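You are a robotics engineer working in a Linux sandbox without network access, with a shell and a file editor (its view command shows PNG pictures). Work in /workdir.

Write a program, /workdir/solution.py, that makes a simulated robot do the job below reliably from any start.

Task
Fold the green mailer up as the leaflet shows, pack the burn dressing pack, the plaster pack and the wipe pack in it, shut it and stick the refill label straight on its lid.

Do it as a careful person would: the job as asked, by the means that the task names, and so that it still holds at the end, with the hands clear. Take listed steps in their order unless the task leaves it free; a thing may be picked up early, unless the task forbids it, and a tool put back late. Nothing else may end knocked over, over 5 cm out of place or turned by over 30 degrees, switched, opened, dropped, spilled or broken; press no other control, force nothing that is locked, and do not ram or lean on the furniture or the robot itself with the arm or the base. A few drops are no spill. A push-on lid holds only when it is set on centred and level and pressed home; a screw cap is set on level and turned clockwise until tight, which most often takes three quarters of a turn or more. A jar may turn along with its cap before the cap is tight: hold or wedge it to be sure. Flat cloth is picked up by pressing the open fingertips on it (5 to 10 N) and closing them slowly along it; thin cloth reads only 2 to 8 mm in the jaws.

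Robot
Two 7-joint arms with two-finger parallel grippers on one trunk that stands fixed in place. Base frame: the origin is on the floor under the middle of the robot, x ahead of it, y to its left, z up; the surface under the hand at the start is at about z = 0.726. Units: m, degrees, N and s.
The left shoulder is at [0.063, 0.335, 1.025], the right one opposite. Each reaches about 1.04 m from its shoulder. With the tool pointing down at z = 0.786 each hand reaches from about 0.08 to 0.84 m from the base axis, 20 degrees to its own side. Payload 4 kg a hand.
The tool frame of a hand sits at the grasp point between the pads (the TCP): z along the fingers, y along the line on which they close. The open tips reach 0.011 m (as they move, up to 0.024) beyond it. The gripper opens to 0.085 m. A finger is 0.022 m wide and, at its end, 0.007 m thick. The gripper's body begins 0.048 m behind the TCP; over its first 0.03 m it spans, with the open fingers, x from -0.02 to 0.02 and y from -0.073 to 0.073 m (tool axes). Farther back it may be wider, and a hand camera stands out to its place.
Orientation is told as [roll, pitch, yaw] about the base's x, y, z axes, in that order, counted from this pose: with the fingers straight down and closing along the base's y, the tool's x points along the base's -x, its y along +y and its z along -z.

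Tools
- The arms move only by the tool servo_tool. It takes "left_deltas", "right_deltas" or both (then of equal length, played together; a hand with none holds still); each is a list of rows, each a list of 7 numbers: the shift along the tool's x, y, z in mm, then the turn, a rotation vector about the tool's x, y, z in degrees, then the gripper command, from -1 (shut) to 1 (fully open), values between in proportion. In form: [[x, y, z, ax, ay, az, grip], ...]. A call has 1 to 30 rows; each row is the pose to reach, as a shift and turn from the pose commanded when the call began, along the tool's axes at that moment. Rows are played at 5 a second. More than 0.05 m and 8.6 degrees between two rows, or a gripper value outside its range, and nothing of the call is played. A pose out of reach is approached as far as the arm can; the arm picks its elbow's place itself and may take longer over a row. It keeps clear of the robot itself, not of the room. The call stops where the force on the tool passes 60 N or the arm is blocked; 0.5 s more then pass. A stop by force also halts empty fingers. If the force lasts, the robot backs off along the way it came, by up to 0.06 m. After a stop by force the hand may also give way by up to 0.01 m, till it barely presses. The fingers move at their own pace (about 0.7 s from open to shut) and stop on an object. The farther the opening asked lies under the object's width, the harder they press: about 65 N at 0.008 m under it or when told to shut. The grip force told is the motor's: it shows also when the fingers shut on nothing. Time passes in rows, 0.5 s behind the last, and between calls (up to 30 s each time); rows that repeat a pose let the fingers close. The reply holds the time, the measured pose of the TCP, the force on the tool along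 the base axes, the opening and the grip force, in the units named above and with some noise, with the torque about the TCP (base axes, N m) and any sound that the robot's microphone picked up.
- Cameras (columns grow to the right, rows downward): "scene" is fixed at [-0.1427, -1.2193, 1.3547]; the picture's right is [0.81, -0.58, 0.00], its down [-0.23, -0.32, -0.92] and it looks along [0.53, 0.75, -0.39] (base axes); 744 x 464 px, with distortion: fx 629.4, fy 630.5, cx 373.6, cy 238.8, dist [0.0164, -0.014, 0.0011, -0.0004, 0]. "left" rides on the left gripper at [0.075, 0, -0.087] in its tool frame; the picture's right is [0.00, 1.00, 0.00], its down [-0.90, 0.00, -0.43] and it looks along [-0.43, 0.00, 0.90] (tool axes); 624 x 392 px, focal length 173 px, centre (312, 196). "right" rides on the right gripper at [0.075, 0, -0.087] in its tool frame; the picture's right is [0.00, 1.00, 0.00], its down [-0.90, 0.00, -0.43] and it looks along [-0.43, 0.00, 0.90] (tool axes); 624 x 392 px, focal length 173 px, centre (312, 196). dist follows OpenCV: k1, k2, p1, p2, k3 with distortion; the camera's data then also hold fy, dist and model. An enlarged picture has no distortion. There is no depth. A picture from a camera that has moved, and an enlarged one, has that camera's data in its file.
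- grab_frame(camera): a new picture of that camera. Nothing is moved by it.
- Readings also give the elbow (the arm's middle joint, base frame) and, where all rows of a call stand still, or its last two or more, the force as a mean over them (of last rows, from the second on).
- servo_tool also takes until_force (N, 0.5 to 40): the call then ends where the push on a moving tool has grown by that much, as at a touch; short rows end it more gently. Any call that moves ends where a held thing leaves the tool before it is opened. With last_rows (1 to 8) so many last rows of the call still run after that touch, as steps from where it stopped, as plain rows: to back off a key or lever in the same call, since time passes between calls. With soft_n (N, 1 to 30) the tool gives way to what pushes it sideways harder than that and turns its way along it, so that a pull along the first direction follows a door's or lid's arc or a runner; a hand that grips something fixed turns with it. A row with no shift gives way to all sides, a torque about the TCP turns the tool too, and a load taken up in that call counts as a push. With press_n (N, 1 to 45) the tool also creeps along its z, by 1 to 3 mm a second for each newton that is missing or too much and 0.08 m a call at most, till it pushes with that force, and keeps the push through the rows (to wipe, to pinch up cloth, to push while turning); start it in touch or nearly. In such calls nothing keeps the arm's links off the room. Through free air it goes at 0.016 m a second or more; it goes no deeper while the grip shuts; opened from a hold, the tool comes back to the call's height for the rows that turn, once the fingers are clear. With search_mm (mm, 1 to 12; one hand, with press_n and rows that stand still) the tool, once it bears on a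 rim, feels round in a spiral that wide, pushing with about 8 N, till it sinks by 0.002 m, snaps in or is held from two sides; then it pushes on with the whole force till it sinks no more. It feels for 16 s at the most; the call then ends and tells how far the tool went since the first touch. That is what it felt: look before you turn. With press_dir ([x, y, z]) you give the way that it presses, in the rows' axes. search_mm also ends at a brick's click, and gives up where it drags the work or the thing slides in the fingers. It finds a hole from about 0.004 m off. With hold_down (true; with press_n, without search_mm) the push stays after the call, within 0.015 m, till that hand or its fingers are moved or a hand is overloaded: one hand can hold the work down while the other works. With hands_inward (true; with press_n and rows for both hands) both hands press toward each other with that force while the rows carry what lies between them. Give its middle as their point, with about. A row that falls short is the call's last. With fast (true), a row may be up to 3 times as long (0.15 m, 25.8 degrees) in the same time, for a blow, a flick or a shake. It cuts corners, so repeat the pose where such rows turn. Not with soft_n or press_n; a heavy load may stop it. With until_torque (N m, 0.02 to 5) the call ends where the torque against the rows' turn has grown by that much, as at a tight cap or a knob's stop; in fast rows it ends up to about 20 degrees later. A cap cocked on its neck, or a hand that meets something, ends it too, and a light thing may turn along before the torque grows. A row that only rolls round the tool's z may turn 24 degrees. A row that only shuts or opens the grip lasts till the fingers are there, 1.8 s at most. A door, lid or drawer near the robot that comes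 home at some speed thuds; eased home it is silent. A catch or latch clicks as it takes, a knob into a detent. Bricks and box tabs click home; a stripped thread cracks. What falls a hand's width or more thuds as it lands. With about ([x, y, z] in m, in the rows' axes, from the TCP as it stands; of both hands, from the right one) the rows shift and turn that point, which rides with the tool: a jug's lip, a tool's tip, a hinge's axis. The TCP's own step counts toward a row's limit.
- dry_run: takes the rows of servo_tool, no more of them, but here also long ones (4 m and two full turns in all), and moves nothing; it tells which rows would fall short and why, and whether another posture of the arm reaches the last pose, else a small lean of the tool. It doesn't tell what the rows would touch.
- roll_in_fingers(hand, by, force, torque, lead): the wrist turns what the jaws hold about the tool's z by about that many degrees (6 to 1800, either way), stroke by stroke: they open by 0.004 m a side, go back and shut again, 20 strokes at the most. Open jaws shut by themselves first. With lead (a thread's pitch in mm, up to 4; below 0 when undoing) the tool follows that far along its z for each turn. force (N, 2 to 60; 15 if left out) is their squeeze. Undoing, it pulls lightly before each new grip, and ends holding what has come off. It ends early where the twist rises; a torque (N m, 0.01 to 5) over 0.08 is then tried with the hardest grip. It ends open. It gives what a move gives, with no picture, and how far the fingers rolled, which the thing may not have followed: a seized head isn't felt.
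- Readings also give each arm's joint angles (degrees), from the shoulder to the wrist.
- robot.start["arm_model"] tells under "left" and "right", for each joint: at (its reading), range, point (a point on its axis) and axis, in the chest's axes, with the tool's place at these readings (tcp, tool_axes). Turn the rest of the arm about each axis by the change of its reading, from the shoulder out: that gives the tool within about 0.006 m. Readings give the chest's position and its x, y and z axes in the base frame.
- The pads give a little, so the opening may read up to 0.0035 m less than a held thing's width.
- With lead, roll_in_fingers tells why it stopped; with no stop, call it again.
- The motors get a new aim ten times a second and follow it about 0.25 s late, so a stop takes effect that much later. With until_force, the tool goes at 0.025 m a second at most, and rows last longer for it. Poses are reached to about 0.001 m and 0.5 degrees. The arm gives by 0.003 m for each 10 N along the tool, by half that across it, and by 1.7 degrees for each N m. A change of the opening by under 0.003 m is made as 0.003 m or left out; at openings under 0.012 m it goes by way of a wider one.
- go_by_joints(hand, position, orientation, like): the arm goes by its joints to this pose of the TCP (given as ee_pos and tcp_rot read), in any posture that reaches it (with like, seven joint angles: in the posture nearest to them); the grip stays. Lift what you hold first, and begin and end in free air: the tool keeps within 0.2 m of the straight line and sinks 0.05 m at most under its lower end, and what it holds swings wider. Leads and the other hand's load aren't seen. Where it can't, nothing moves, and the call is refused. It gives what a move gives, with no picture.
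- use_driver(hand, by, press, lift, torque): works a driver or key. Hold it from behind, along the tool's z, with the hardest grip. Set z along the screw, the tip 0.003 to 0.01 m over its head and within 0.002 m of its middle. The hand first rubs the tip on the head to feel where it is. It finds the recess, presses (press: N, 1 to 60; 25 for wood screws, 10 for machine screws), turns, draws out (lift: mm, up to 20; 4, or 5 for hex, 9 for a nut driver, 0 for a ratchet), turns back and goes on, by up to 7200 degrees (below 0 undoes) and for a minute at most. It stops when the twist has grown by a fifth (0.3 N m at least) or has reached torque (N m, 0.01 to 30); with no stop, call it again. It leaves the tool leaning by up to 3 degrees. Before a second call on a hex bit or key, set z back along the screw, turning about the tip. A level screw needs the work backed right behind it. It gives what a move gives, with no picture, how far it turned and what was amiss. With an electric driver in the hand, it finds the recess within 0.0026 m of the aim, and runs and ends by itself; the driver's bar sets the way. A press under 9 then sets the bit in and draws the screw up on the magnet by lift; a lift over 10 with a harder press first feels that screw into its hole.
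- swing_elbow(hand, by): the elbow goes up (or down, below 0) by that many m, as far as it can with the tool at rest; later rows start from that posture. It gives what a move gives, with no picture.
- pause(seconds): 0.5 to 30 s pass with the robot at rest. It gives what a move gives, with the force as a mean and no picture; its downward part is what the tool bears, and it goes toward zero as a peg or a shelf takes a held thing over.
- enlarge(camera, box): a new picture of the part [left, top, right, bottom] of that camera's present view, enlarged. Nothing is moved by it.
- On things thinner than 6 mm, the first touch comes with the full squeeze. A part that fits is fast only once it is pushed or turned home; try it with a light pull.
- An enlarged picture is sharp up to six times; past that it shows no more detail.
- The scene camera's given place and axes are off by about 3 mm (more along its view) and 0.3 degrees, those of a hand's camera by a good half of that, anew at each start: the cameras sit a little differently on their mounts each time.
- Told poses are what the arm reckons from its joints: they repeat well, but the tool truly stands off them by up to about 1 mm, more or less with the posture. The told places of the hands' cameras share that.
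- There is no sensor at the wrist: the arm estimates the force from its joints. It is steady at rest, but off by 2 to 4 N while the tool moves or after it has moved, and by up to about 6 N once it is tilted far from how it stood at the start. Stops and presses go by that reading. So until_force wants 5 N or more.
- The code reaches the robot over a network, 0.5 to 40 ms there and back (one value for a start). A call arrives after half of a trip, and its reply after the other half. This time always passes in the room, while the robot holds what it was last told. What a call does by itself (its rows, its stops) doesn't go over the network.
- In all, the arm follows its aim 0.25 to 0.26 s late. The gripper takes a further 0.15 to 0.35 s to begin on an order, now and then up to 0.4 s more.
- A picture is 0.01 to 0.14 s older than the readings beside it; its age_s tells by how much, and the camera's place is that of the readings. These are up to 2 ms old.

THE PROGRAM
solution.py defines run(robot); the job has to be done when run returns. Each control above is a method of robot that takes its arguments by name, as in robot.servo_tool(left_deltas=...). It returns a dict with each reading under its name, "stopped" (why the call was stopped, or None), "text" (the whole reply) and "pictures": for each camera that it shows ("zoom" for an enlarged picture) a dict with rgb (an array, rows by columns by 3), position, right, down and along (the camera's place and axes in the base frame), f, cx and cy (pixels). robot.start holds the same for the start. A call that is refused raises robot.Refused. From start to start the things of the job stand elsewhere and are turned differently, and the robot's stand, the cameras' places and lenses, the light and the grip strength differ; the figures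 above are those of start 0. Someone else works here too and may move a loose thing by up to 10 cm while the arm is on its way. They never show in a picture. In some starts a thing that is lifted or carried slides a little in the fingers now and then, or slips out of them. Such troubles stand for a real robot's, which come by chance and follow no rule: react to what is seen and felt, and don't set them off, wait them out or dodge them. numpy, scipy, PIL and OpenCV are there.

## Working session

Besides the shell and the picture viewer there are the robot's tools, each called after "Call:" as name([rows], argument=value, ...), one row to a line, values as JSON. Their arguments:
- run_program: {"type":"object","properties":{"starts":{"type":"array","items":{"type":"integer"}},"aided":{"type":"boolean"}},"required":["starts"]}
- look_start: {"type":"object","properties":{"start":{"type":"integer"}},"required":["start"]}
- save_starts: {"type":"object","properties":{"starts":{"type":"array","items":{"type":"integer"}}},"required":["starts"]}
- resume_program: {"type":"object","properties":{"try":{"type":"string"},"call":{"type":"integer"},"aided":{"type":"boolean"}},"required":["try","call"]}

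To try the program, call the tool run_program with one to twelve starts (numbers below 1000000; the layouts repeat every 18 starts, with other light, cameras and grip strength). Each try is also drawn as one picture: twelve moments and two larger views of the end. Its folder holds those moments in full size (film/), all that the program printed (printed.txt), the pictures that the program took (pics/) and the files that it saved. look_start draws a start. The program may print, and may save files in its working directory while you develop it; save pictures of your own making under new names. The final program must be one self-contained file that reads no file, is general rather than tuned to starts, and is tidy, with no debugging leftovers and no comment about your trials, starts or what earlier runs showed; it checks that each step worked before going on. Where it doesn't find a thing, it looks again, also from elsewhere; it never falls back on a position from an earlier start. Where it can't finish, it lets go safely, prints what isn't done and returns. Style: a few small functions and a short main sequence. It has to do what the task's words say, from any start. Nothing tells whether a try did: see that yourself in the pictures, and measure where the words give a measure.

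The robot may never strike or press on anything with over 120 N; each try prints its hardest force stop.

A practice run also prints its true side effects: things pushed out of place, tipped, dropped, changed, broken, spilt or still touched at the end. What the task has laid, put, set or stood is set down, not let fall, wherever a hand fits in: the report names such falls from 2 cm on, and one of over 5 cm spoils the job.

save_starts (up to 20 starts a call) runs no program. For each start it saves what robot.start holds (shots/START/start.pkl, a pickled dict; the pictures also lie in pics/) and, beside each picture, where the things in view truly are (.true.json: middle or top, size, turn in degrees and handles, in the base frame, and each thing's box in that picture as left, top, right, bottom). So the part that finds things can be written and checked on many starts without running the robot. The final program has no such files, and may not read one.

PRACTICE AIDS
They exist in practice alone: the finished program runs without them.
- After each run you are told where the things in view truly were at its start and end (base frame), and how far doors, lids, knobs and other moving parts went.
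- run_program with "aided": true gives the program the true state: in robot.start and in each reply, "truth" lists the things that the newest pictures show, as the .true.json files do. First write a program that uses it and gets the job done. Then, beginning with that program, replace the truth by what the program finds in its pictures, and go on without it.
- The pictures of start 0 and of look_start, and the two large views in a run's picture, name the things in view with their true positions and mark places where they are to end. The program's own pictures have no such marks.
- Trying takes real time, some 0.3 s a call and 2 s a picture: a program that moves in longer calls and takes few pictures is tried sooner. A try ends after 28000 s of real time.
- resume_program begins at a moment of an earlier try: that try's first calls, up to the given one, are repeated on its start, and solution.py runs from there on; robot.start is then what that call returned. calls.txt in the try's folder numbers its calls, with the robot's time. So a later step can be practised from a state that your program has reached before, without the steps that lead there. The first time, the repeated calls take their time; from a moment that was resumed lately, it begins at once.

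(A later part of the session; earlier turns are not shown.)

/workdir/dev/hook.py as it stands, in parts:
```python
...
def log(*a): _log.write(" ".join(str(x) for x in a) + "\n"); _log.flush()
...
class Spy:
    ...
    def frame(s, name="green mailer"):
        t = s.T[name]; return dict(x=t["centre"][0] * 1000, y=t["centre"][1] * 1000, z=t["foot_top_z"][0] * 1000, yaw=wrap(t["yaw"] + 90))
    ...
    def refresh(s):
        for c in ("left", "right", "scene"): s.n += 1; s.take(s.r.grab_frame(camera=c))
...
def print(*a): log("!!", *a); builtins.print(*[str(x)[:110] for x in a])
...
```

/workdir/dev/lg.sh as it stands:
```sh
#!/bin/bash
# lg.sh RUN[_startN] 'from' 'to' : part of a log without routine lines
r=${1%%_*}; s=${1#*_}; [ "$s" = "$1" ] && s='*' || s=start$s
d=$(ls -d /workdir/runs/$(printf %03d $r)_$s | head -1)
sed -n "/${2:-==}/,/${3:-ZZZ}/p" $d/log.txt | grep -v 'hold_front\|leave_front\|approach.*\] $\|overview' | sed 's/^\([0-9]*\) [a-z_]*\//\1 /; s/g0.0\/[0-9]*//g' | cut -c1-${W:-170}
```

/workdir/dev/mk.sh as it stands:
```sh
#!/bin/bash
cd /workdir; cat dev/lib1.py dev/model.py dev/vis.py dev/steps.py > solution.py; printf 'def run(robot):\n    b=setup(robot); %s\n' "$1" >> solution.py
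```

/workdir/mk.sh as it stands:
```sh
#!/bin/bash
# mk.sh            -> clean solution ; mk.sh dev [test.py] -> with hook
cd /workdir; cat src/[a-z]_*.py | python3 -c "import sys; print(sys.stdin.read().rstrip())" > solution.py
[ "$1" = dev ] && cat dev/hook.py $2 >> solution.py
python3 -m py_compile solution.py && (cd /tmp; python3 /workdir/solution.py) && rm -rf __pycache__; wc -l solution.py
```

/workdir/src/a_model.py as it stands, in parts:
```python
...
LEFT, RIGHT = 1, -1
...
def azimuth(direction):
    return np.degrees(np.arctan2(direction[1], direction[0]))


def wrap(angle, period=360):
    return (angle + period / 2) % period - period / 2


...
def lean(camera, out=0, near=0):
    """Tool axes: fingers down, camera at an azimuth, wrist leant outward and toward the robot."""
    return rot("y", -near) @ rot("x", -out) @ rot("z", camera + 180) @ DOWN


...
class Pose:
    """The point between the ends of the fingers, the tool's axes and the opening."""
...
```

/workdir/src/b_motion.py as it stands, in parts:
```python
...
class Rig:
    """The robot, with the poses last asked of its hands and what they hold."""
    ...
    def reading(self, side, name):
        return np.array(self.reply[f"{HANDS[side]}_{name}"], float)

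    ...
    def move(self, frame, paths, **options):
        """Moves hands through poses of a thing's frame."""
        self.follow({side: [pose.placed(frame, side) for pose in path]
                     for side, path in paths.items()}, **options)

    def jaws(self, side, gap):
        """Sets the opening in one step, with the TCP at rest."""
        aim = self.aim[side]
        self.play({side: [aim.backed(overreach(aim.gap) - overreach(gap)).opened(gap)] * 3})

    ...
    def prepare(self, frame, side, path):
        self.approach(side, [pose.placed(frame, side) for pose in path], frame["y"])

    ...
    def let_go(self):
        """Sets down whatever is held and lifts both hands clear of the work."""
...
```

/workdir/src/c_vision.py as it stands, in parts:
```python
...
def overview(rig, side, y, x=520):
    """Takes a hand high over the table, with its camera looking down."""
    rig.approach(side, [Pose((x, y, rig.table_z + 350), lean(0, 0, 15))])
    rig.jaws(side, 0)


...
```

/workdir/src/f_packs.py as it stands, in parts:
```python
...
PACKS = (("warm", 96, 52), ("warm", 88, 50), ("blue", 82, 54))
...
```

```bash
cd /workdir && ls runs | tail -15; W=220 dev/lg.sh 64_2 'fold the tuck' 'lay the label'; echo; W=220 dev/lg.sh 61_1 'fold the tuck' 'lay the label'
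```

```text
058_start3
059_start3
060_start3
061_start0
061_start1
061_start2
061_start4
061_start7
062_start1
063_start1
064_start14
064_start2
064_start4
064_start5
064_start7
== fold the tuck flap after call 326
329 press_down:757 t697 L[-16,97,75]F[-1,3,1] box[634,-48,2,0] B=91 dressing[634,-46,736,-178,0] plaster[635,-46,752,-177,0] wipe[636,-46,768,-177,0]
330 press_down:758 t698 L[-16,105,40]F[1,1,2] box[635,-55,2,0]  dressing[635,-52,736,-178,0] plaster[636,-52,752,-177,0] wipe[637,-52,768,-177,0]
331 fold_tuck:1099 t700 R[-7,-141,209]F[5,3,1]g46.0/0 box[635,-55,2,0] 
332 pinch:370 t701 R[-5,-87,210]F[5,2,2]g46.0/0 box[635,-55,2,0]  dressing[635,-53,736,-178,0]
333 pinch:371 t703 R[-6,-52,210]F[6,2,2]g46.0/0 box[635,-55,2,0] 
334 pinch:372 t705 R[-2,-51,210]F[4,3,2]g2.9/79 box[633,-55,1,0]  dressing[633,-53,736,-178,0] plaster[634,-52,752,-178,0] wipe[635,-52,768,-178,0]
335 fold_tuck:1101 t710 R[-209,-50,161]F[5,2,2]g2.9/79 box[825,-54,1,87] llw=81 lid=21 rlw=81 tuck=12 dressing[814,-52,866,-178,87] plaster[798,-52,863,-178,87] wipe[782,-52,861,-178,87]
336 fold_tuck:1102 t721 box[824,-53,1,87] lwt=82 lid=22 dressing[814,-51,866,-177,87] plaster[798,-51,863,-177,87] wipe[781,-51,861,-177,87]
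337 fold_tuck:1103 t723 R[-162,-50,184]F[6,2,1]g2.9/79 box[773,-54,1,50] tuck=10 dressing[758,-53,772,-179,50] plaster[743,-53,780,-179,50] wipe[729,-52,787,-179,50]
338 release:382 t725 R[-164,-53,183]F[6,2,1]g27.9/0 box[776,-54,0,48] tuck=1 dressing[761,-52,769,-180,48] plaster[747,-53,777,-180,48] wipe[733,-52,785,-180,48]
339 release:383 t726 R[-185,-94,184]F[4,3,2]g27.9/0 box[795,-54,1,0] llw=79 rlw=79 dressing[790,-52,736,-179,0] plaster[786,-52,752,-179,0] wipe[792,-51,768,-179,0]
340 fold_tuck:1105 t730 L[-182,245,294]F[-1,1,-2] R[-183,-216,310]F[3,0,1] box[795,-54,1,0]  dressing[792,-52,736,-179,0] plaster[788,-52,752,-179,0] wipe[796,-51,768,-179,0]
  LOOK err [1.1, -0.5, 0.1, -0.1] tuck=2/1 4s
!! Trying to fold the tuck flap: the tuck flap is not creased.
  LOOK err [1.2, -0.5, 0.1, -0.1] front=90/90 back=90/91 lid=19/22 tuck=3/1 left_front_ear=90/90 left_back_ear=90/90 left_outer=90/90 left_top=90/82 left_inner=90/98 left_wing=90/79 right_front_ear=90/90 right_back_ear=9
== fold the tuck flap after call 356
357 approach:361 t738 R[-19,-230,308]F[1,0,0] q[-2,50,21,35,-42,86,-72] box[795,-54,1,0] lid=19
359 centre_box:962 t746 L[-7,130,35]F[0,2,-1]g56.1/0 R[-7,-130,36]F[1,0,-1]g55.7/0 box[795,-54,1,0] 
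360 centre_box:963 t748 L[-8,110,35]F[0,7,2]g56.1/1 R[-7,-110,36]F[1,-4,1]g56.1/1 box[797,-54,1,0]  dressing[793,-53,736,-179,0] plaster[789,-53,752,-179,0] wipe[797,-52,768,-179,0]
361 centre_box:965 t751 L[-7,110,34]F[2,8,0]g56.1/0 R[-7,-110,36]F[1,-5,1]g56.1/1 box[630,-44,0,0]  dressing[627,-42,736,180,0] plaster[623,-42,752,180,0] wipe[631,-41,768,180,0]
362 centre_box:966 t755 L[-20,229,310]F[-1,2,0] R[-20,-231,309]F[1,1,0] box[630,-43,0,0]  dressing[626,-42,736,180,0] plaster[622,-42,752,180,0] wipe[630,-41,768,180,0]
  LOOK err [1.3, -1.0, 0.1, 0.0]  1s
369 press_down:757 t766 L[-14,97,75]F[-1,2,1] box[630,-49,0,0] B=90 dressing[626,-45,736,180,0] plaster[622,-44,752,180,0] wipe[630,-44,768,180,0]
370 press_down:758 t768 L[-15,105,39]F[-1,2,2] box[631,-57,0,0]  dressing[627,-51,736,-180,0] plaster[623,-51,752,-180,0] wipe[631,-50,768,-180,0]
371 fold_tuck:1099 t770 R[12,-142,216]F[6,2,1]g46.0/0 box[631,-57,0,0] 
372 pinch:370 t771 R[13,-87,216]F[5,2,2]g46.0/0 box[631,-57,0,0] 
373 pinch:371 t773 R[13,-52,216]F[6,3,2]g46.0/0 box[631,-57,0,0] 
374 pinch:372 t775 R[13,-52,216]F[5,2,2]g2.9/80 box[631,-57,0,0] tuck=0 dressing[627,-51,736,180,0] plaster[623,-51,752,180,0]
375 fold_tuck:1101 t780 R[-28,-52,168]F[5,2,3]g2.9/79 box[651,-56,0,3] liw=94 llw=82 lwt=86 lid=24 rlw=84 tuck=88 dressing[646,-51,739,180,3] plaster[641,-51,755,180,3] wipe[648,-50,771,180,3]
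376 fold_tuck:1102 t791 box[651,-56,0,3]  dressing[646,-51,739,-180,3] wipe[648,-50,771,-180,3]
377 fold_tuck:1103 t793 R[-16,-52,191]F[4,2,0]g2.9/79 box[637,-56,0,1] llw=80 lid=21 rlw=80 tuck=56 dressing[632,-51,737,180,1] plaster[628,-50,753,180,1] wipe[635,-50,769,180,1]
378 release:382 t795 R[-14,-53,191]F[4,2,0]g27.9/0 box[636,-56,0,0] tuck=52 dressing[631,-51,736,180,0] plaster[627,-51,752,180,0] wipe[635,-50,768,180,0]
379 release:383 t797 R[-15,-96,191]F[6,2,2]g27.9/0 box[636,-56,0,0] 
380 fold_tuck:1105 t801 L[-24,243,296]F[0,0,-1] R[-25,-218,309]F[2,0,1] box[636,-56,0,0] 
  LOOK err [-0.1, -0.7, 0.1, -0.5] tuck=53/52 1s
== shut the lid after call 384
387 press_down:757 t815 L[-15,97,75]F[0,3,0] box[636,-62,0,0]  dressing[631,-54,736,179,0] plaster[627,-54,752,179,0] wipe[635,-53,768,179,0]
388 press_down:758 t817 L[-16,104,39]F[-1,1,1] box[637,-69,0,0]  dressing[631,-60,736,179,0] plaster[627,-60,752,179,0] wipe[636,-59,768,179,0]
389 shut_lid:1129 t820 R[-12,48,225]F[-1,1,0]g48.4/0 box[637,-69,0,0] 
390 shut_lid:1130 t827 R[-82,47,113]F[-1,0,2]g48.8/1 box[700,-68,1,0] liw=91 llw=88 lwt=89 lid=60 rlw=88 tuck=60 dressing[710,-55,736,-178,0] plaster[712,-56,752,-178,0] wipe[706,-56,768,-178,0]
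391 shut_lid:1130 t830 R[-99,46,91]F[0,0,1]g48.4/0 box[703,-68,0,0] llw=89 lid=67 rlw=89 tuck=59 dressing[713,-56,736,-178,0] plaster[715,-56,752,-178,0] wipe[709,-56,768,-178,0]
392 shut_lid:1131 t833 R[-123,46,56]F[0,1,2]g70.8/0 box[711,-70,-1,0] lid=74 tuck=60 dressing[722,-57,736,-180,0] plaster[723,-58,752,180,0] wipe[717,-58,768,-180,0]
393 shut_lid:1132 t836 L[-102,241,294]F[2,1,0] R[-125,43,101]F[-1,0,0]g70.8/0 box[712,-69,-2,0] llw=88 lid=56 rlw=88 tuck=57 plaster[724,-58,752,180,0] wipe[718,-58,768,-180,0]
394 shut_lid:1133 t841 R[-126,11,90]F[-1,1,1] box[717,-70,-1,0] lid=47 rwt=89 tuck=53 dressing[727,-58,736,-179,0] plaster[728,-58,752,-179,0] wipe[722,-59,768,-179,0]
395 shut_lid:1134 t844 R[-99,-217,310]F[0,1,1] box[717,-70,-1,0] 
  LOOK err [-0.5, 0.9, 0.1, 0.4] lid=49/47 tuck=51/53 2s
!! Trying to shut the lid: the lid is not shut.
  LOOK err [-0.6, 0.9, 0.1, 0.5] front=90/90 back=90/90 lid=48/47 tuck=52/53 left_front_ear=90/90 left_back_ear=90/90 left_outer=90/90 left_top=90/89 left_inner=90/91 left_wing=90/88 right_front_ear=90/90 right_back_ear=
== shut the lid after call 407
408 approach:361 t852 R[-18,-228,310]F[1,1,1] q[-39,54,-80,63,-140,-73,70] box[717,-70,-1,0] riw=90
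410 centre_box:962 t860 L[-10,131,35]F[1,1,0]g56.3/0 R[-7,-129,35]F[0,1,-1]g56.3/0 box[717,-70,-1,0] 
411 centre_box:963 t862 L[-10,109,35]F[-2,6,-1]g56.3/0 R[-7,-110,35]F[0,-4,0]g56.3/0 box[718,-69,-1,0] llw=89 rlw=89 dressing[728,-56,736,-179,0] plaster[729,-57,752,-179,0] wipe[723,-57,768,-179,0]
412 centre_box:965 t864 L[-9,110,35]F[1,5,2]g56.3/0 R[-9,-109,35]F[3,-4,1]g56.3/0 box[632,-44,0,0]  dressing[641,-31,736,-179,0] plaster[643,-32,752,-179,0] wipe[637,-32,768,-179,0]
413 centre_box:966 t867 L[-20,229,310]F[0,2,0] R[-19,-231,309]F[1,0,0] box[630,-43,0,0] llw=88 rlw=88 dressing[640,-31,736,-179,0] plaster[642,-31,752,-179,0] wipe[636,-32,768,-179,0]
  LOOK err [-0.2, -1.4, 0.1, -0.4]  1s
420 press_down:757 t878 L[-16,94,76]F[-1,2,0] box[631,-47,0,0] B=91 dressing[640,-33,736,-178,0] plaster[642,-34,752,-179,0] wipe[636,-34,768,-178,0]
421 press_down:758 t880 L[-15,93,72]F[-4,4,27] box[633,-48,0,0] llw=89 dressing[642,-35,736,-179,0] plaster[644,-35,752,-179,0] wipe[638,-36,768,-179,0]
422 shut_lid:1129 t883 R[-54,39,180]F[0,0,2]g48.4/0 box[633,-48,0,0] 
423 shut_lid:1130 t889 R[-32,40,95]F[0,1,3]g49.3/2 box[635,-49,0,0] B=90 lid=65 tuck=104 dressing[644,-35,736,-178,0] plaster[646,-36,752,-179,0] wipe[640,-36,768,-178,0]
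424 shut_lid:1130 t890 R[-37,39,91]F[1,0,3]g48.8/1 box[635,-49,0,0] B=91 F=89 lid=68
425 shut_lid:1131 t894 R[-51,48,56]F[1,0,2]g70.4/1 box[635,-57,0,0] lid=90 tuck=89 dressing[645,-42,736,-179,0] plaster[646,-43,752,-179,0] wipe[640,-43,768,-179,0]
426 shut_lid:1132 t897 L[-24,242,279]F[-1,0,-1] R[-52,48,100]F[0,0,0]g70.4/0 box[635,-57,0,0] 
427 shut_lid:1133 t902 R[-49,13,90]F[0,2,0] box[635,-57,0,0] lid=91 rlw=89 tuck=88 dressing[644,-42,736,-179,0] plaster[646,-42,752,-179,0]
428 shut_lid:1134 t905 R[-26,-217,309]F[0,0,0] box[635,-57,0,0] 
  LOOK err [0.4, 1.0, 0.1, 0.2] lid=108/91 tuck=97/88 1s
== lay the label on the lid after call 432

== fold the tuck flap after call 373
376 press_down:752 t823 L[-29,102,72]F[-1,2,-1] box[637,-44,1,0] B=91
377 press_down:753 t825 L[-29,100,70]F[-6,4,22] box[637,-44,0,0] lid=24 dressing[644,-44,739,0,0] wipe[640,-44,771,1,0]
378 fold_tuck:1074 t826 R[-4,-154,208]F[-2,0,0]g46.0/0 box[637,-44,0,0] 
379 pinch:370 t827 R[-6,-100,209]F[-3,-1,-1]g46.0/0 box[637,-44,0,0]  plaster[641,-43,755,1,0]
380 pinch:371 t830 R[-6,-65,208]F[-2,0,0]g46.0/0 box[637,-44,0,0] 
381 pinch:372 t832 R[-6,-65,208]F[-2,1,-2]g3.2/16 box[637,-44,0,0] lid=25 tuck=1
382 fold_tuck:1076 t837 R[-26,-64,159]F[-5,0,0]g3.6/16 box[640,-44,2,0] llw=86 lid=28 rlw=85 tuck=92 dressing[646,-44,739,1,0] plaster[643,-43,755,2,0] wipe[643,-44,771,2,0]
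383 fold_tuck:1077 t847 box[641,-44,2,0] lid=29 dressing[647,-44,739,2,0] plaster[644,-43,755,2,0]
384 fold_tuck:1078 t851 R[-27,-64,181]F[-1,-2,-2]g3.2/16 box[639,-45,1,0] lid=28 tuck=56 dressing[646,-45,740,1,0] plaster[643,-44,756,1,0] wipe[642,-44,772,1,0]
385 release:382 t853 R[-28,-63,181]F[-2,-1,-1]g28.0/0 box[639,-45,1,0] tuck=54 dressing[646,-45,739,1,0] plaster[643,-44,755,1,0] wipe[642,-45,771,1,0]
386 release:383 t854 R[-28,-109,181]F[-2,2,-1]g28.0/0 box[639,-45,1,0] lid=27
387 fold_tuck:1080 t859 L[-26,229,296]F[-1,1,-3] R[-20,-229,310]F[0,-2,-2] box[639,-45,1,0] 
  LOOK err [1.6, 0.9, 0.5, 0.1] tuck=54/54 1s
== shut the lid after call 391
394 press_down:752 t867 L[-23,104,72]F[-1,1,-1] box[639,-45,1,0] B=90
395 press_down:753 t869 L[-24,103,69]F[-6,6,22] box[640,-46,1,0] llw=87 plaster[643,-45,755,1,0]
396 shut_lid:1103 t872 R[-22,-8,214]F[0,-2,-2]g48.0/0 box[640,-46,1,0] rlw=84
397 shut_lid:1104 t879 R[-25,-8,106]F[-2,-4,4]g49.2/2 box[643,-46,2,0] llw=89 lid=59 rlw=88 tuck=111 dressing[649,-45,739,2,0] plaster[646,-45,755,2,0] wipe[645,-45,771,2,0]
398 shut_lid:1104 t881 R[-33,-8,93]F[3,-3,4]g49.6/4 box[643,-46,2,0] lid=65 rlw=89 tuck=105
399 shut_lid:1105 t885 R[-50,-8,56]F[-2,-3,5]g70.4/1 box[643,-46,2,0] llw=88 lwt=82 lid=90 tuck=90
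400 shut_lid:1106 t890 L[-18,230,296]F[-2,2,-1] R[-49,-8,101]F[0,-1,-1]g70.0/0 box[643,-46,2,0] 
401 shut_lid:1107 t895 R[-48,3,90]F[-1,-1,-1] box[643,-46,2,0] lid=92 tuck=88
402 shut_lid:1108 t898 R[-26,-227,310]F[0,-1,-1] box[643,-46,2,0] 
  LOOK err [-0.2, 0.3, 0.5, -1.2] lid=93/92 tuck=95/88 1s
== lay the label on the lid after call 406
```

```bash
cd /workdir && W=220 dev/lg.sh 64_14 'pack the burn' 'fold the lid' | head -90
```

```text
== pack the burn dressing pack after call 237
247 put_in:1027 t548 R[62,-214,96]F[0,-2,5]g74.4/0 box[619,2,3,0] 
251 put_in:1032 t550 R[40,-230,40]F[0,-1,3]g74.4/0 box[620,-7,9,0] rlw=-1
252 put_in:1033 t551 R[32,-231,13]F[0,0,0]g74.4/0 box[621,-6,10,0] 
253 jaws:336 t553 R[32,-232,9]F[-1,0,0]g58.3/0 box[621,-6,10,0] 
254 jaws:336 t554 R[32,-233,8]F[0,0,1]g51.9/1 box[621,-6,10,0]  dressing[693,-227,737,-80,0] tray[695,-227,732,-80,0]
255 jaws:336 t556 R[32,-232,8]F[0,0,1]g57.6/0 box[621,-6,10,0] 
256 jaws:336 t557 R[32,-233,8]F[0,1,2]g51.7/4 box[621,-6,10,0] 
257 put_in:1035 t559 R[32,-230,97]F[1,0,-1]g51.7/4 box[621,-6,10,0]  dressing[692,-224,826,-80,0]
258 put_in:1036 t564 R[5,9,88]F[0,0,-3]g51.7/4 box[621,-6,10,0]  dressing[622,3,817,3,0]
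259 put_in:1037 t567 R[4,9,17]F[1,0,-2]g51.7/4 box[621,-6,10,0]  dressing[621,3,746,3,0]
260 put_in:1038 t568 R[5,8,9]F[0,1,0]g51.7/4 box[621,-6,10,0]  dressing[622,3,738,3,0]
261 jaws:336 t569 R[4,8,13]F[1,1,-1]g65.1/0 box[621,-6,10,0]  dressing[622,3,736,3,0]
262 put_in:1041 t572 R[-26,12,139]F[0,0,-2]g65.1/0 box[621,-6,10,0] 
266 put_in:1045 t574 R[-68,-215,209]F[0,2,-1]g65.1/0 box[621,-6,10,0] 
== pack the plaster pack after call 266
273 put_in:1027 t585 R[-49,-252,90]F[1,1,0]g68.9/0 box[621,-6,10,0] 
277 put_in:1032 t586 R[-48,-229,37]F[0,0,0]g74.4/0 box[621,-6,10,0] 
278 put_in:1033 t588 R[-47,-229,12]F[0,0,1]g74.4/0 box[621,-6,10,0] 
279 jaws:336 t589 R[-48,-227,8]F[1,0,0]g56.3/0 box[621,-6,10,0] 
280 jaws:336 t591 R[-47,-227,8]F[1,0,3]g49.5/2 box[621,-6,10,0]  plaster[615,-241,737,-82,0] wipe[781,-211,737,-78,0] tray[698,-226,732,-80,0]
281 jaws:336 t592 R[-47,-227,7]F[1,0,0]g55.7/0 box[621,-6,10,0] 
282 jaws:336 t594 R[-47,-226,8]F[0,0,3]g49.5/5 box[621,-6,10,0]  wipe[783,-211,737,-78,0] tray[699,-225,732,-80,0]
283 put_in:1035 t595 R[-48,-229,97]F[0,1,-1]g49.3/4 box[621,-6,10,0]  plaster[615,-243,826,-82,0]
284 put_in:1036 t600 R[5,9,88]F[0,1,-1]g49.3/4 box[621,-6,10,0]  plaster[622,3,817,-177,0]
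285 put_in:1037 t603 R[4,8,33]F[1,1,-1]g49.3/5 box[621,-6,10,0]  plaster[622,2,762,-177,0]
286 put_in:1038 t604 R[5,9,25]F[1,0,0]g49.3/5 box[621,-6,10,0]  plaster[622,3,754,-177,0]
287 jaws:336 t605 R[4,9,27]F[1,0,0]g63.1/0 box[621,-6,10,0]  plaster[622,3,752,-176,0]
288 put_in:1041 t607 R[-26,12,139]F[1,0,0]g63.1/0 box[621,-6,10,0] 
292 put_in:1045 t610 R[-67,-215,208]F[0,0,-1]g63.1/0 box[621,-6,10,0] 
== pack the wipe pack after call 292
299 put_in:1027 t623 R[122,-212,93]F[-1,-2,0]g64.5/0 box[621,-6,10,0] 
303 put_in:1032 t624 R[121,-231,39]F[-1,0,0]g74.8/0 box[621,-6,10,0] 
304 put_in:1033 t626 R[121,-230,14]F[0,0,1]g74.8/0 box[621,-6,10,0] 
305 jaws:336 t628 R[122,-232,11]F[0,0,1]g60.7/0 box[621,-6,10,0] 
306 jaws:336 t629 R[122,-232,11]F[0,-1,3]g54.3/3 box[621,-6,10,0]  wipe[781,-212,737,-76,0] tray[703,-225,732,-80,0]
307 jaws:336 t630 R[122,-231,11]F[0,1,0]g60.1/0 box[621,-6,10,0]  wipe[781,-212,737,-77,0] tray[702,-225,732,-80,0]
308 jaws:336 t632 R[122,-233,10]F[-1,0,4]g53.2/1 box[621,-6,10,0]  wipe[778,-214,737,-77,0] tray[702,-226,732,-80,0] >> heard: crack stopped in row 3 (right hand): the held thing left the tool; the commanded pose is now 
309 jaws:336 t634 R[121,-232,12]F[0,0,1]g59.2/0 box[621,-6,10,0] 
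310 jaws:336 t635 R[122,-233,10]F[0,0,1]g51.9/0 box[621,-6,10,0]  wipe[780,-214,737,-77,0]
311 jaws:336 t636 R[122,-232,12]F[0,0,1]g59.2/0 box[621,-6,10,0] 
312 jaws:336 t638 R[122,-233,10]F[0,0,1]g51.9/0 box[621,-6,10,0] 
313 jaws:336 t639 R[122,-232,11]F[0,0,1]g58.1/0 box[621,-6,10,0] 
314 jaws:336 t641 R[122,-233,10]F[0,0,1]g51.3/0 box[621,-6,10,0] 
315 jaws:336 t642 R[122,-232,11]F[0,0,1]g57.2/0 box[621,-6,10,0] 
316 jaws:336 t644 R[122,-233,10]F[0,0,1]g51.3/0 box[621,-6,10,0] 
317 jaws:336 t645 R[122,-232,11]F[0,0,1]g57.2/0 box[621,-6,10,0] 
318 jaws:336 t647 R[122,-233,10]F[0,0,2]g49.9/0 box[621,-6,10,0]  tray[703,-226,732,-80,0]
319 jaws:336 t648 R[122,-232,11]F[0,0,1]g56.1/0 box[621,-6,10,0] 
320 jaws:336 t650 R[122,-233,10]F[0,-1,1]g49.3/0 box[621,-6,10,0]  wipe[782,-214,737,-77,0] tray[706,-226,732,-80,0]
!! Trying to pack the wipe pack: the jaws missed the pack.
321 release:382 t651 R[122,-232,11]F[0,0,3]g69.3/1 box[621,-6,10,0]  wipe[771,-216,737,-77,0] tray[696,-228,732,-80,0]
322 release:383 t652 R[114,-211,66]F[1,-1,-1]g69.3/0 box[621,-6,10,0]  wipe[770,-216,737,-77,0]
323 let_go:397 t655 R[113,-211,244]F[0,-1,-1]g69.3/0 q[20,70,-23,2,46,104,-92] box[621,-6,10,0]  >> right hand out of reach, approached as far as the arm can: row 10 (row 10: joint 4 at its end (1 is at the shoulder); sh
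  LOOK err [2.9, -0.4, 0.3, 0.7] front=90/90 back=90/89 left_front_ear=90/90 left_back_ear=90/90 left_outer=90/90 left_top=90/80 left_inner=90/99 right_front_ear=90/90 right_back_ear=90/90 right_outer=90/90 right_top=90/
== pack the wipe pack after call 327
330 centre_box:962 t667 L[-8,129,34]F[-1,-2,1]g56.3/0 R[-3,-131,34]F[1,1,0]g56.1/0 box[621,-6,10,0] 
331 centre_box:963 t668 L[-7,110,35]F[0,3,1]g56.3/1 R[-4,-108,35]F[1,-3,-1]g56.1/0 box[622,-8,10,0]  dressing[622,2,736,3,0] plaster[622,2,752,-176,0]
332 centre_box:965 t670 L[-6,110,35]F[-3,1,1]g56.3/1 R[-5,-108,34]F[2,-2,-1]g56.1/1 box[628,-9,0,0]  dressing[630,0,736,-7,0] plaster[630,1,752,173,0]
333 centre_box:966 t672 L[-17,230,310]F[0,-2,0] R[-17,-230,310]F[0,1,0] box[627,-8,0,0]  dressing[629,0,736,-7,0]
  LOOK err [0.8, -1.2, 0.3, -0.6]  1s
344 put_in:1027 t685 R[136,-191,94]F[0,-1,0]g74.8/0 box[627,-8,0,0] 
348 put_in:1032 t686 R[140,-209,39]F[-1,0,0]g74.8/0 box[627,-8,0,0] 
349 put_in:1033 t688 R[140,-210,14]F[-1,-1,0]g74.8/0 box[627,-8,0,0] 
350 jaws:336 t690 R[140,-211,10]F[-1,0,0]g60.7/0 box[627,-8,0,0]  wipe[771,-216,737,-77,0]
351 jaws:336 t691 R[141,-211,9]F[1,0,2]g53.7/0 box[627,-8,0,0]  wipe[770,-218,737,-75,0] tray[700,-227,732,-80,0]
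352 jaws:336 t692 R[140,-211,10]F[1,-1,0]g59.6/0 box[627,-8,0,0]  wipe[769,-218,737,-75,0] tray[699,-228,732,-80,0]
353 jaws:336 t694 R[140,-211,9]F[0,-1,2]g52.8/0 box[627,-8,0,0]  wipe[769,-218,737,-76,0] tray[703,-227,732,-80,0]
354 jaws:336 t695 R[140,-211,10]F[0,-1,0]g59.6/0 box[627,-8,0,0] 
355 jaws:336 t697 R[141,-211,10]F[0,-1,3]g52.8/0 box[627,-8,0,0]  wipe[769,-220,737,-74,0] tray[708,-227,732,-80,0]
356 jaws:336 t698 R[140,-211,9]F[0,-2,0]g58.7/0 box[627,-8,0,0]  tray[707,-227,732,-80,0]
357 jaws:336 t699 R[141,-211,9]F[1,-1,2]g51.7/0 box[627,-8,0,0]  wipe[769,-220,737,-75,0] tray[712,-226,732,-80,0]
358 jaws:336 t700 R[140,-211,9]F[1,0,0]g57.6/0 box[627,-8,0,0] 
359 jaws:336 t702 R[141,-212,9]F[1,-2,2]g50.8/0 box[627,-8,0,0]  wipe[769,-221,737,-75,0] tray[716,-226,732,-80,0]
360 jaws:336 t704 R[140,-211,9]F[0,0,0]g57.6/0 box[627,-8,0,0] 
361 jaws:336 t705 R[141,-212,9]F[2,0,2]g50.8/0 box[627,-8,0,0]  tray[719,-226,732,-80,0]
362 jaws:336 t706 R[140,-211,9]F[-1,-1,1]g56.8/0 box[627,-8,0,0]  tray[718,-226,732,-80,0]
363 jaws:336 t708 R[140,-212,9]F[1,-1,2]g49.5/0 box[627,-8,0,0]  wipe[768,-222,737,-75,0] tray[723,-225,732,-80,0]
364 jaws:336 t709 R[140,-211,10]F[0,0,0]g56.8/0 box[627,-8,0,0]  tray[722,-225,732,-80,0]
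365 jaws:336 t711 R[141,-212,9]F[1,0,2]g49.5/0 box[627,-8,0,0]  wipe[769,-222,737,-75,0] tray[726,-225,732,-80,0]
!! Trying to pack the wipe pack: the jaws missed the pack.
366 release:382 t712 R[140,-211,10]F[0,0,2]g70.0/1 box[627,-8,0,0]  wipe[757,-224,737,-75,0] tray[716,-227,732,-80,0]
367 release:383 t714 R[132,-191,63]F[0,-2,0]g69.5/0 box[627,-8,0,0] 
368 let_go:397 t716 R[130,-191,253]F[1,0,0]g69.5/0 q[20,69,-37,3,59,106,-91] box[627,-8,0,0]  >> right hand out of reach, approached as far as the arm can: row 11 (row 11: joint 4 at its end (1 is at the shoulder); short
  LOOK err [1.1, -0.9, 0.3, -0.2] front=90/90 back=90/89 left_front_ear=90/90 left_back_ear=90/90 left_outer=90/90 left_top=90/80 left_inner=90/99 right_front_ear=90/90 right_back_ear=90/90 right_outer=90/90 right_top=90
== pack the wipe pack after call 372
379 put_in:1027 t730 R[122,-200,93]F[-1,0,-1]g74.4/0 box[627,-8,0,0] 
383 put_in:1032 t731 R[126,-218,38]F[0,-2,1]g74.4/0 box[627,-8,0,0] 
384 put_in:1033 t732 R[126,-218,13]F[0,-2,1]g74.4/0 box[627,-8,0,0] 
385 jaws:336 t734 R[126,-219,10]F[0,-2,1]g60.5/0 box[627,-8,0,0] 
```

```bash
cd /workdir && ls runs/064_start14; cat runs/064_start14/*.txt | grep -i -n "crack\|crush\|broke" | cut -c1-300 | head; cat dev/fake.py; cat dev/marg.py; python3 - <<'E'
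import json,glob,numpy as np
for i in range(18):
    T={}
    for f in glob.glob(f'/workdir/shots/{i}/pics/*.true.json'):
        d=json.load(open(f)); d=d if isinstance(d,list) else d.get('things',d)
        for t in d: T[t['name']]=t
    s=''
    for n,t in T.items():
        if n.endswith(('pack','tray','feeder')):
            c=np.array(t['centre'])*1000; o=np.degrees(np.arctan2(c[1]+335,c[0]-63))
            s+=f" {n.split()[0][:5]}({c[0]:.0f},{c[1]:.0f},{t['yaw']:.0f})"
    print(i,s)
E
```

```text
calls.txt
film
film.png
log.txt
pics
pics.pkl
printed.txt
solution.py
state.pkl
718:308 grip_lightly/jaws:336 t632 R[122,-233,10]F[-1,0,4]g53.2/1 box[621,-6,10,0]  wipe[778,-214,737,-77,0] tray[702,-226,732,-80,0] >> heard: crack stopped in row 3 (right hand): the held thing left the tool; the commanded pose is now the measured one
"""offline kinematic fake robot"""
import sys,os,pickle,json,glob
src=open('/workdir/solution.py').read().split('# ======== DEV HOOK')[0]; exec(compile(src,'solution.py','exec'))
import inspect
def truth(i):
    T={}
    for f in glob.glob(f'/workdir/shots/{i}/pics/*.true.json'):
        for t in json.load(open(f))['things']: T[t['name']]=t
    return T
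class Fake:
    class Refused(Exception): pass
    def __init__(s,i):
        s.start=pickle.load(open(f'/workdir/shots/{i}/start.pkl','rb')); s.r=dict(s.start,text='',stopped=None); s.arms={HANDS[k]:Arm(s.start,k) for k in HANDS}; s.worst={}; s.step=''
    def set(s,h,p,R,g):
        pose=Pose(p+R[:,2]*overreach(0),R,0); q,el,miss=s.arms[h].follow(vec(s.r[h+'_joint angles']),pose,3); q=q[0]; L=s.arms[h].limits
        sp=np.minimum(q-L[:,0],L[:,1]-q); w=p-R[:,2]*285-(63,335*s.arms[h].side,1025)
        m=sp.min() if miss[0]<3 else -miss[0]; k=(s.step,h[0])
        if m<s.worst.get(k,(99,))[0]:
            ln=[x.lineno for x in inspect.stack(0) if x.filename=='solution.py' and x.function not in('call','play','follow','move','prepare','approach','pinch','release')][:1]
            s.worst[k]=(round(m),f'q{sp.argmin()+1}',f'w{np.linalg.norm(w):.0f}',f'l{ln}')
        s.r.update({h+'_joint angles':q.clip(*L.T).tolist(),h+'_ee_pos':p/1000,h+'_tcp_rot':Rotation.from_matrix(R@DOWN).as_euler('xyz',degrees=True),h+'_finger_gap':max(g,3)/1000,h+'_grasp_force':5})
    def servo_tool(s,**kw):
        for h in('left','right'):
            p,R=vec(*s.r[h+'_ee_pos'])*1000,rot('xyz',s.r[h+'_tcp_rot'])@DOWN; last=np.zeros(7)
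            assert len(kw.get(h+'_deltas',[]))<=30
            for d in kw.get(h+'_deltas',[]):
                d=vec(*d); assert np.linalg.norm((d-last)[:3])<50,'row too long'; last=d
                s.set(h,p+R@d[:3],R@Rotation.from_rotvec(d[3:6],degrees=True).as_matrix(),(d[6]+1)*42.5)
        return dict(s.r,text='click')
    def go_by_joints(s,hand,position,orientation,like):
        s.r[hand+'_joint angles']=like; s.set(hand,vec(*position)*1000,rot('xyz',orientation)@DOWN,s.r[hand+'_finger_gap']*1000); return dict(s.r)
    def pause(s,seconds): return dict(s.r)
    def grab_frame(s,camera): return dict(s.r)
def look(rig,box,**c):
    box.update(c); f=inspect.stack(0)[1]
    if f.function=='slide_blank' and rig.aim[LEFT].tip[2]>box['z']+150: box.update(f.frame.f_locals['way'][-1])
Rig.feel=lambda s,side,d:s.table_z
def find_pack(rig,bench,box,n): return see_pack(None,box,n,None)
def see_pack(view,box,n,allowed):
    t=T[('burn dressing pack','plaster pack','wipe pack')[n]]; x,y=vec(*t['centre'][:2])*1000; o=azimuth((x-63,y+335))
    return dict(x=x,y=y,z=box['z']+4,yaw=o+wrap(t['yaw']-o,180))
def find_label(rig,bench,box):
    t=T['refill label']; return dict(x=t['centre'][0]*1000,y=t['centre'][1]*1000,z=box['z']+75,yaw=t['yaw']+90)
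def find_printed(*a): return True
def see_label(rig,z,a): return find_label(0,0,box)
def measure_label(rig,side,e,*a): return e
if __name__=='__main__':
  for i in map(int,sys.argv[1:]):
    r=Fake(i); T=truth(i); rig=Rig(r); bench,box=survey(rig); pl=[]
    for name,step,*a in STEPS:
        r.step=step.__name__+''.join(map(str,a)); step(rig,bench,box,*a); p=(round(box['x']),round(box['y']))
        if p not in pl: pl.append(p)
    print(i,pl,bench.left_end,' '.join(f"{k[0]}/{k[1]}:{','.join(map(str,v))}" for k,v in r.worst.items() if v[0]<4),flush=True)
"""best rehearsal margins of one step over box places: marg.py step arg x,y,yaw ..."""
import sys; sys.argv_=sys.argv; sys.path.insert(0,'/workdir/dev')
import fake as F
from fake import np,itertools,vec,wrap
REC=[]; TK=55*("shut_lid" in sys.argv)
_re=F.Arm.rehearse
def rehearse(self,path,now,room):
    out=_re(self,path,now,room); q=out[0][None]; worst=(99,); rows=F.fill_in({0:[path[0],*path]},20,6)[0]
    for i,row in enumerate(rows):
        q,el,miss=self.follow(q,row); sp=np.minimum(q-self.limits[:,0],self.limits[:,1]-q)[0]
        c={f'q{k+1}':sp[k] for k in range(7)}; c.update(sing=abs(q[0,5]),elbow=room(el)[0]/4,str=q[0,3]-12,miss=99 if miss[0]<30 else -99)
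        k=min(c,key=c.get); worst=min(worst,(round(c[k]),k,i))
    REC.append(f"{'LR'[self.side<0]}{worst[0]}:{worst[1]}@{worst[2]}/{len(rows)}"); return out
F.Arm.rehearse=rehearse
class B:
    def __init__(s,box): s.box=box
    def place_for_side(s,side): return {k:s.box[k] for k in('x','y','yaw')}
    place_for_lid=lambda s:s.place_for_side(0)
def trial(step,args,x,y,yaw,width=600,**cr):
    r=F.Fake(12); rig=F.Rig(r); rig.width[1]=width; box=dict(x=x,y=y,z=726,yaw=yaw,front=78,back=85,lid=28,tuck=TK,right_outer=48,left_outer=48,fixed=set()); REC.clear()
    for s in (1,-1): rig.approach(s,[F.Pose((520,220*s,1076),F.lean(0,0,15))])
    REC.clear(); getattr(F,step)(rig,B(box),box,*args); return ' '.join(REC)
if __name__=='__main__':
    step=sys.argv[1]; args=[int(a) for a in sys.argv[2:] if ',' not in a]
    for p in sys.argv[2:]:
        if ',' in p: print(p,trial(step,args,*map(float,p.split(','))),flush=True)
0  burn(599,-557,122) plast(670,-513,120) wipe(527,-602,124) refil(599,-557,122) label(599,197,-102)
1  burn(617,-412,53) plast(683,-462,51) wipe(549,-361,55)
2  burn(626,-524,-140) plast(573,-460,-142) wipe(681,-589,-138) refil(626,-524,-140)
3  burn(502,-464,-5) plast(494,-547,-7) wipe(509,-379,-3) refil(502,-464,-5)
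4  burn(578,-557,-73) plast(498,-581,-75) wipe(659,-531,-71) refil(578,-557,-73) label(610,210,-115)
5  burn(643,-429,110) plast(721,-401,108) wipe(563,-458,112) refil(643,-429,110) label(507,322,-77)
6  burn(612,-397,-113) plast(536,-365,-115) wipe(691,-429,-111) refil(612,-397,-113)
7  burn(772,-388,172) plast(783,-306,170) wipe(761,-473,174) label(637,384,-109)
8  burn(607,-409,-14) plast(587,-489,-16) wipe(627,-326,-12) label(652,391,-83)
9  burn(566,-413,-85) plast(483,-420,-87) wipe(650,-406,-83) refil(566,-413,-85)
10  burn(589,-516,109) plast(668,-489,107) wipe(509,-543,111) refil(589,-516,109)
11  burn(500,-445,167) plast(520,-364,165) wipe(481,-528,169) refil(500,-445,167) label(628,337,-111)
12  burn(692,-373,144) plast(741,-306,142) wipe(642,-442,146) refil(692,-373,144)
13  burn(665,-332,-10) plast(651,-414,-12) wipe(680,-248,-8) refil(665,-332,-10) label(499,411,-78)
14  burn(695,-226,-80) plast(613,-241,-82) wipe(779,-212,-78) label(633,534,-70)
15  burn(710,-402,-177) plast(705,-319,-179) wipe(715,-487,-174) refil(710,-402,-177)
16  burn(689,-461,179) plast(690,-378,177) wipe(687,-546,-179) refil(689,-461,179)
17  burn(699,-492,180) plast(700,-409,178) wipe(698,-577,-178) label(636,297,-87)
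```

```bash
cd /workdir && cat > dev/x3.py <<'E'

def test(robot):
    rig = Rig(robot); spy.refresh()
    rig.table_z = spy.frame()["z"] - .5
    overview(rig, LEFT, 330)
    for number, name in enumerate(("burn dressing pack", "plaster pack", "wipe pack")):
        p = spy.frame(name); out = azimuth((p["x"] - 63, p["y"] + 335)) + 20
        pack = dict(p, yaw=out + wrap(p["yaw"] + 90 - out, 180)); w = PACKS[number][2]
        log("==", name, spy.T[name].get("size"), p["z"] - rig.table_z)
        def at(u, v, h, gap=74): return Pose((u, v, h + 11.5), lean(0, 0, 22), gap)
        try:
            rig.prepare(pack, RIGHT, [at(0, 0, h) for h in (130, 0)])
            rig.move(pack, {RIGHT: [at(0, 0, 25), at(0, 0, 0)]})
            for gap in np.arange(w, w - 7, -0.6):
                rig.jaws(RIGHT, gap + 7); rig.jaws(RIGHT, gap); log("   cmd", round(gap - w, 1), "gap", round(rig.gap(RIGHT) - w, 1), "F", rig.reading(RIGHT, "grasp_force"), "CRACK" * ("crack" in rig.reply["text"]))
                if "crack" in rig.reply["text"]: break
            rig.jaws(RIGHT, 70); rig.move(pack, {RIGHT: [at(0, 0, 130)]})
        except Trouble as t: log("T", t); rig.let_go()
E
./mk.sh dev dev/x3.py
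```

```text
1392 solution.py
```

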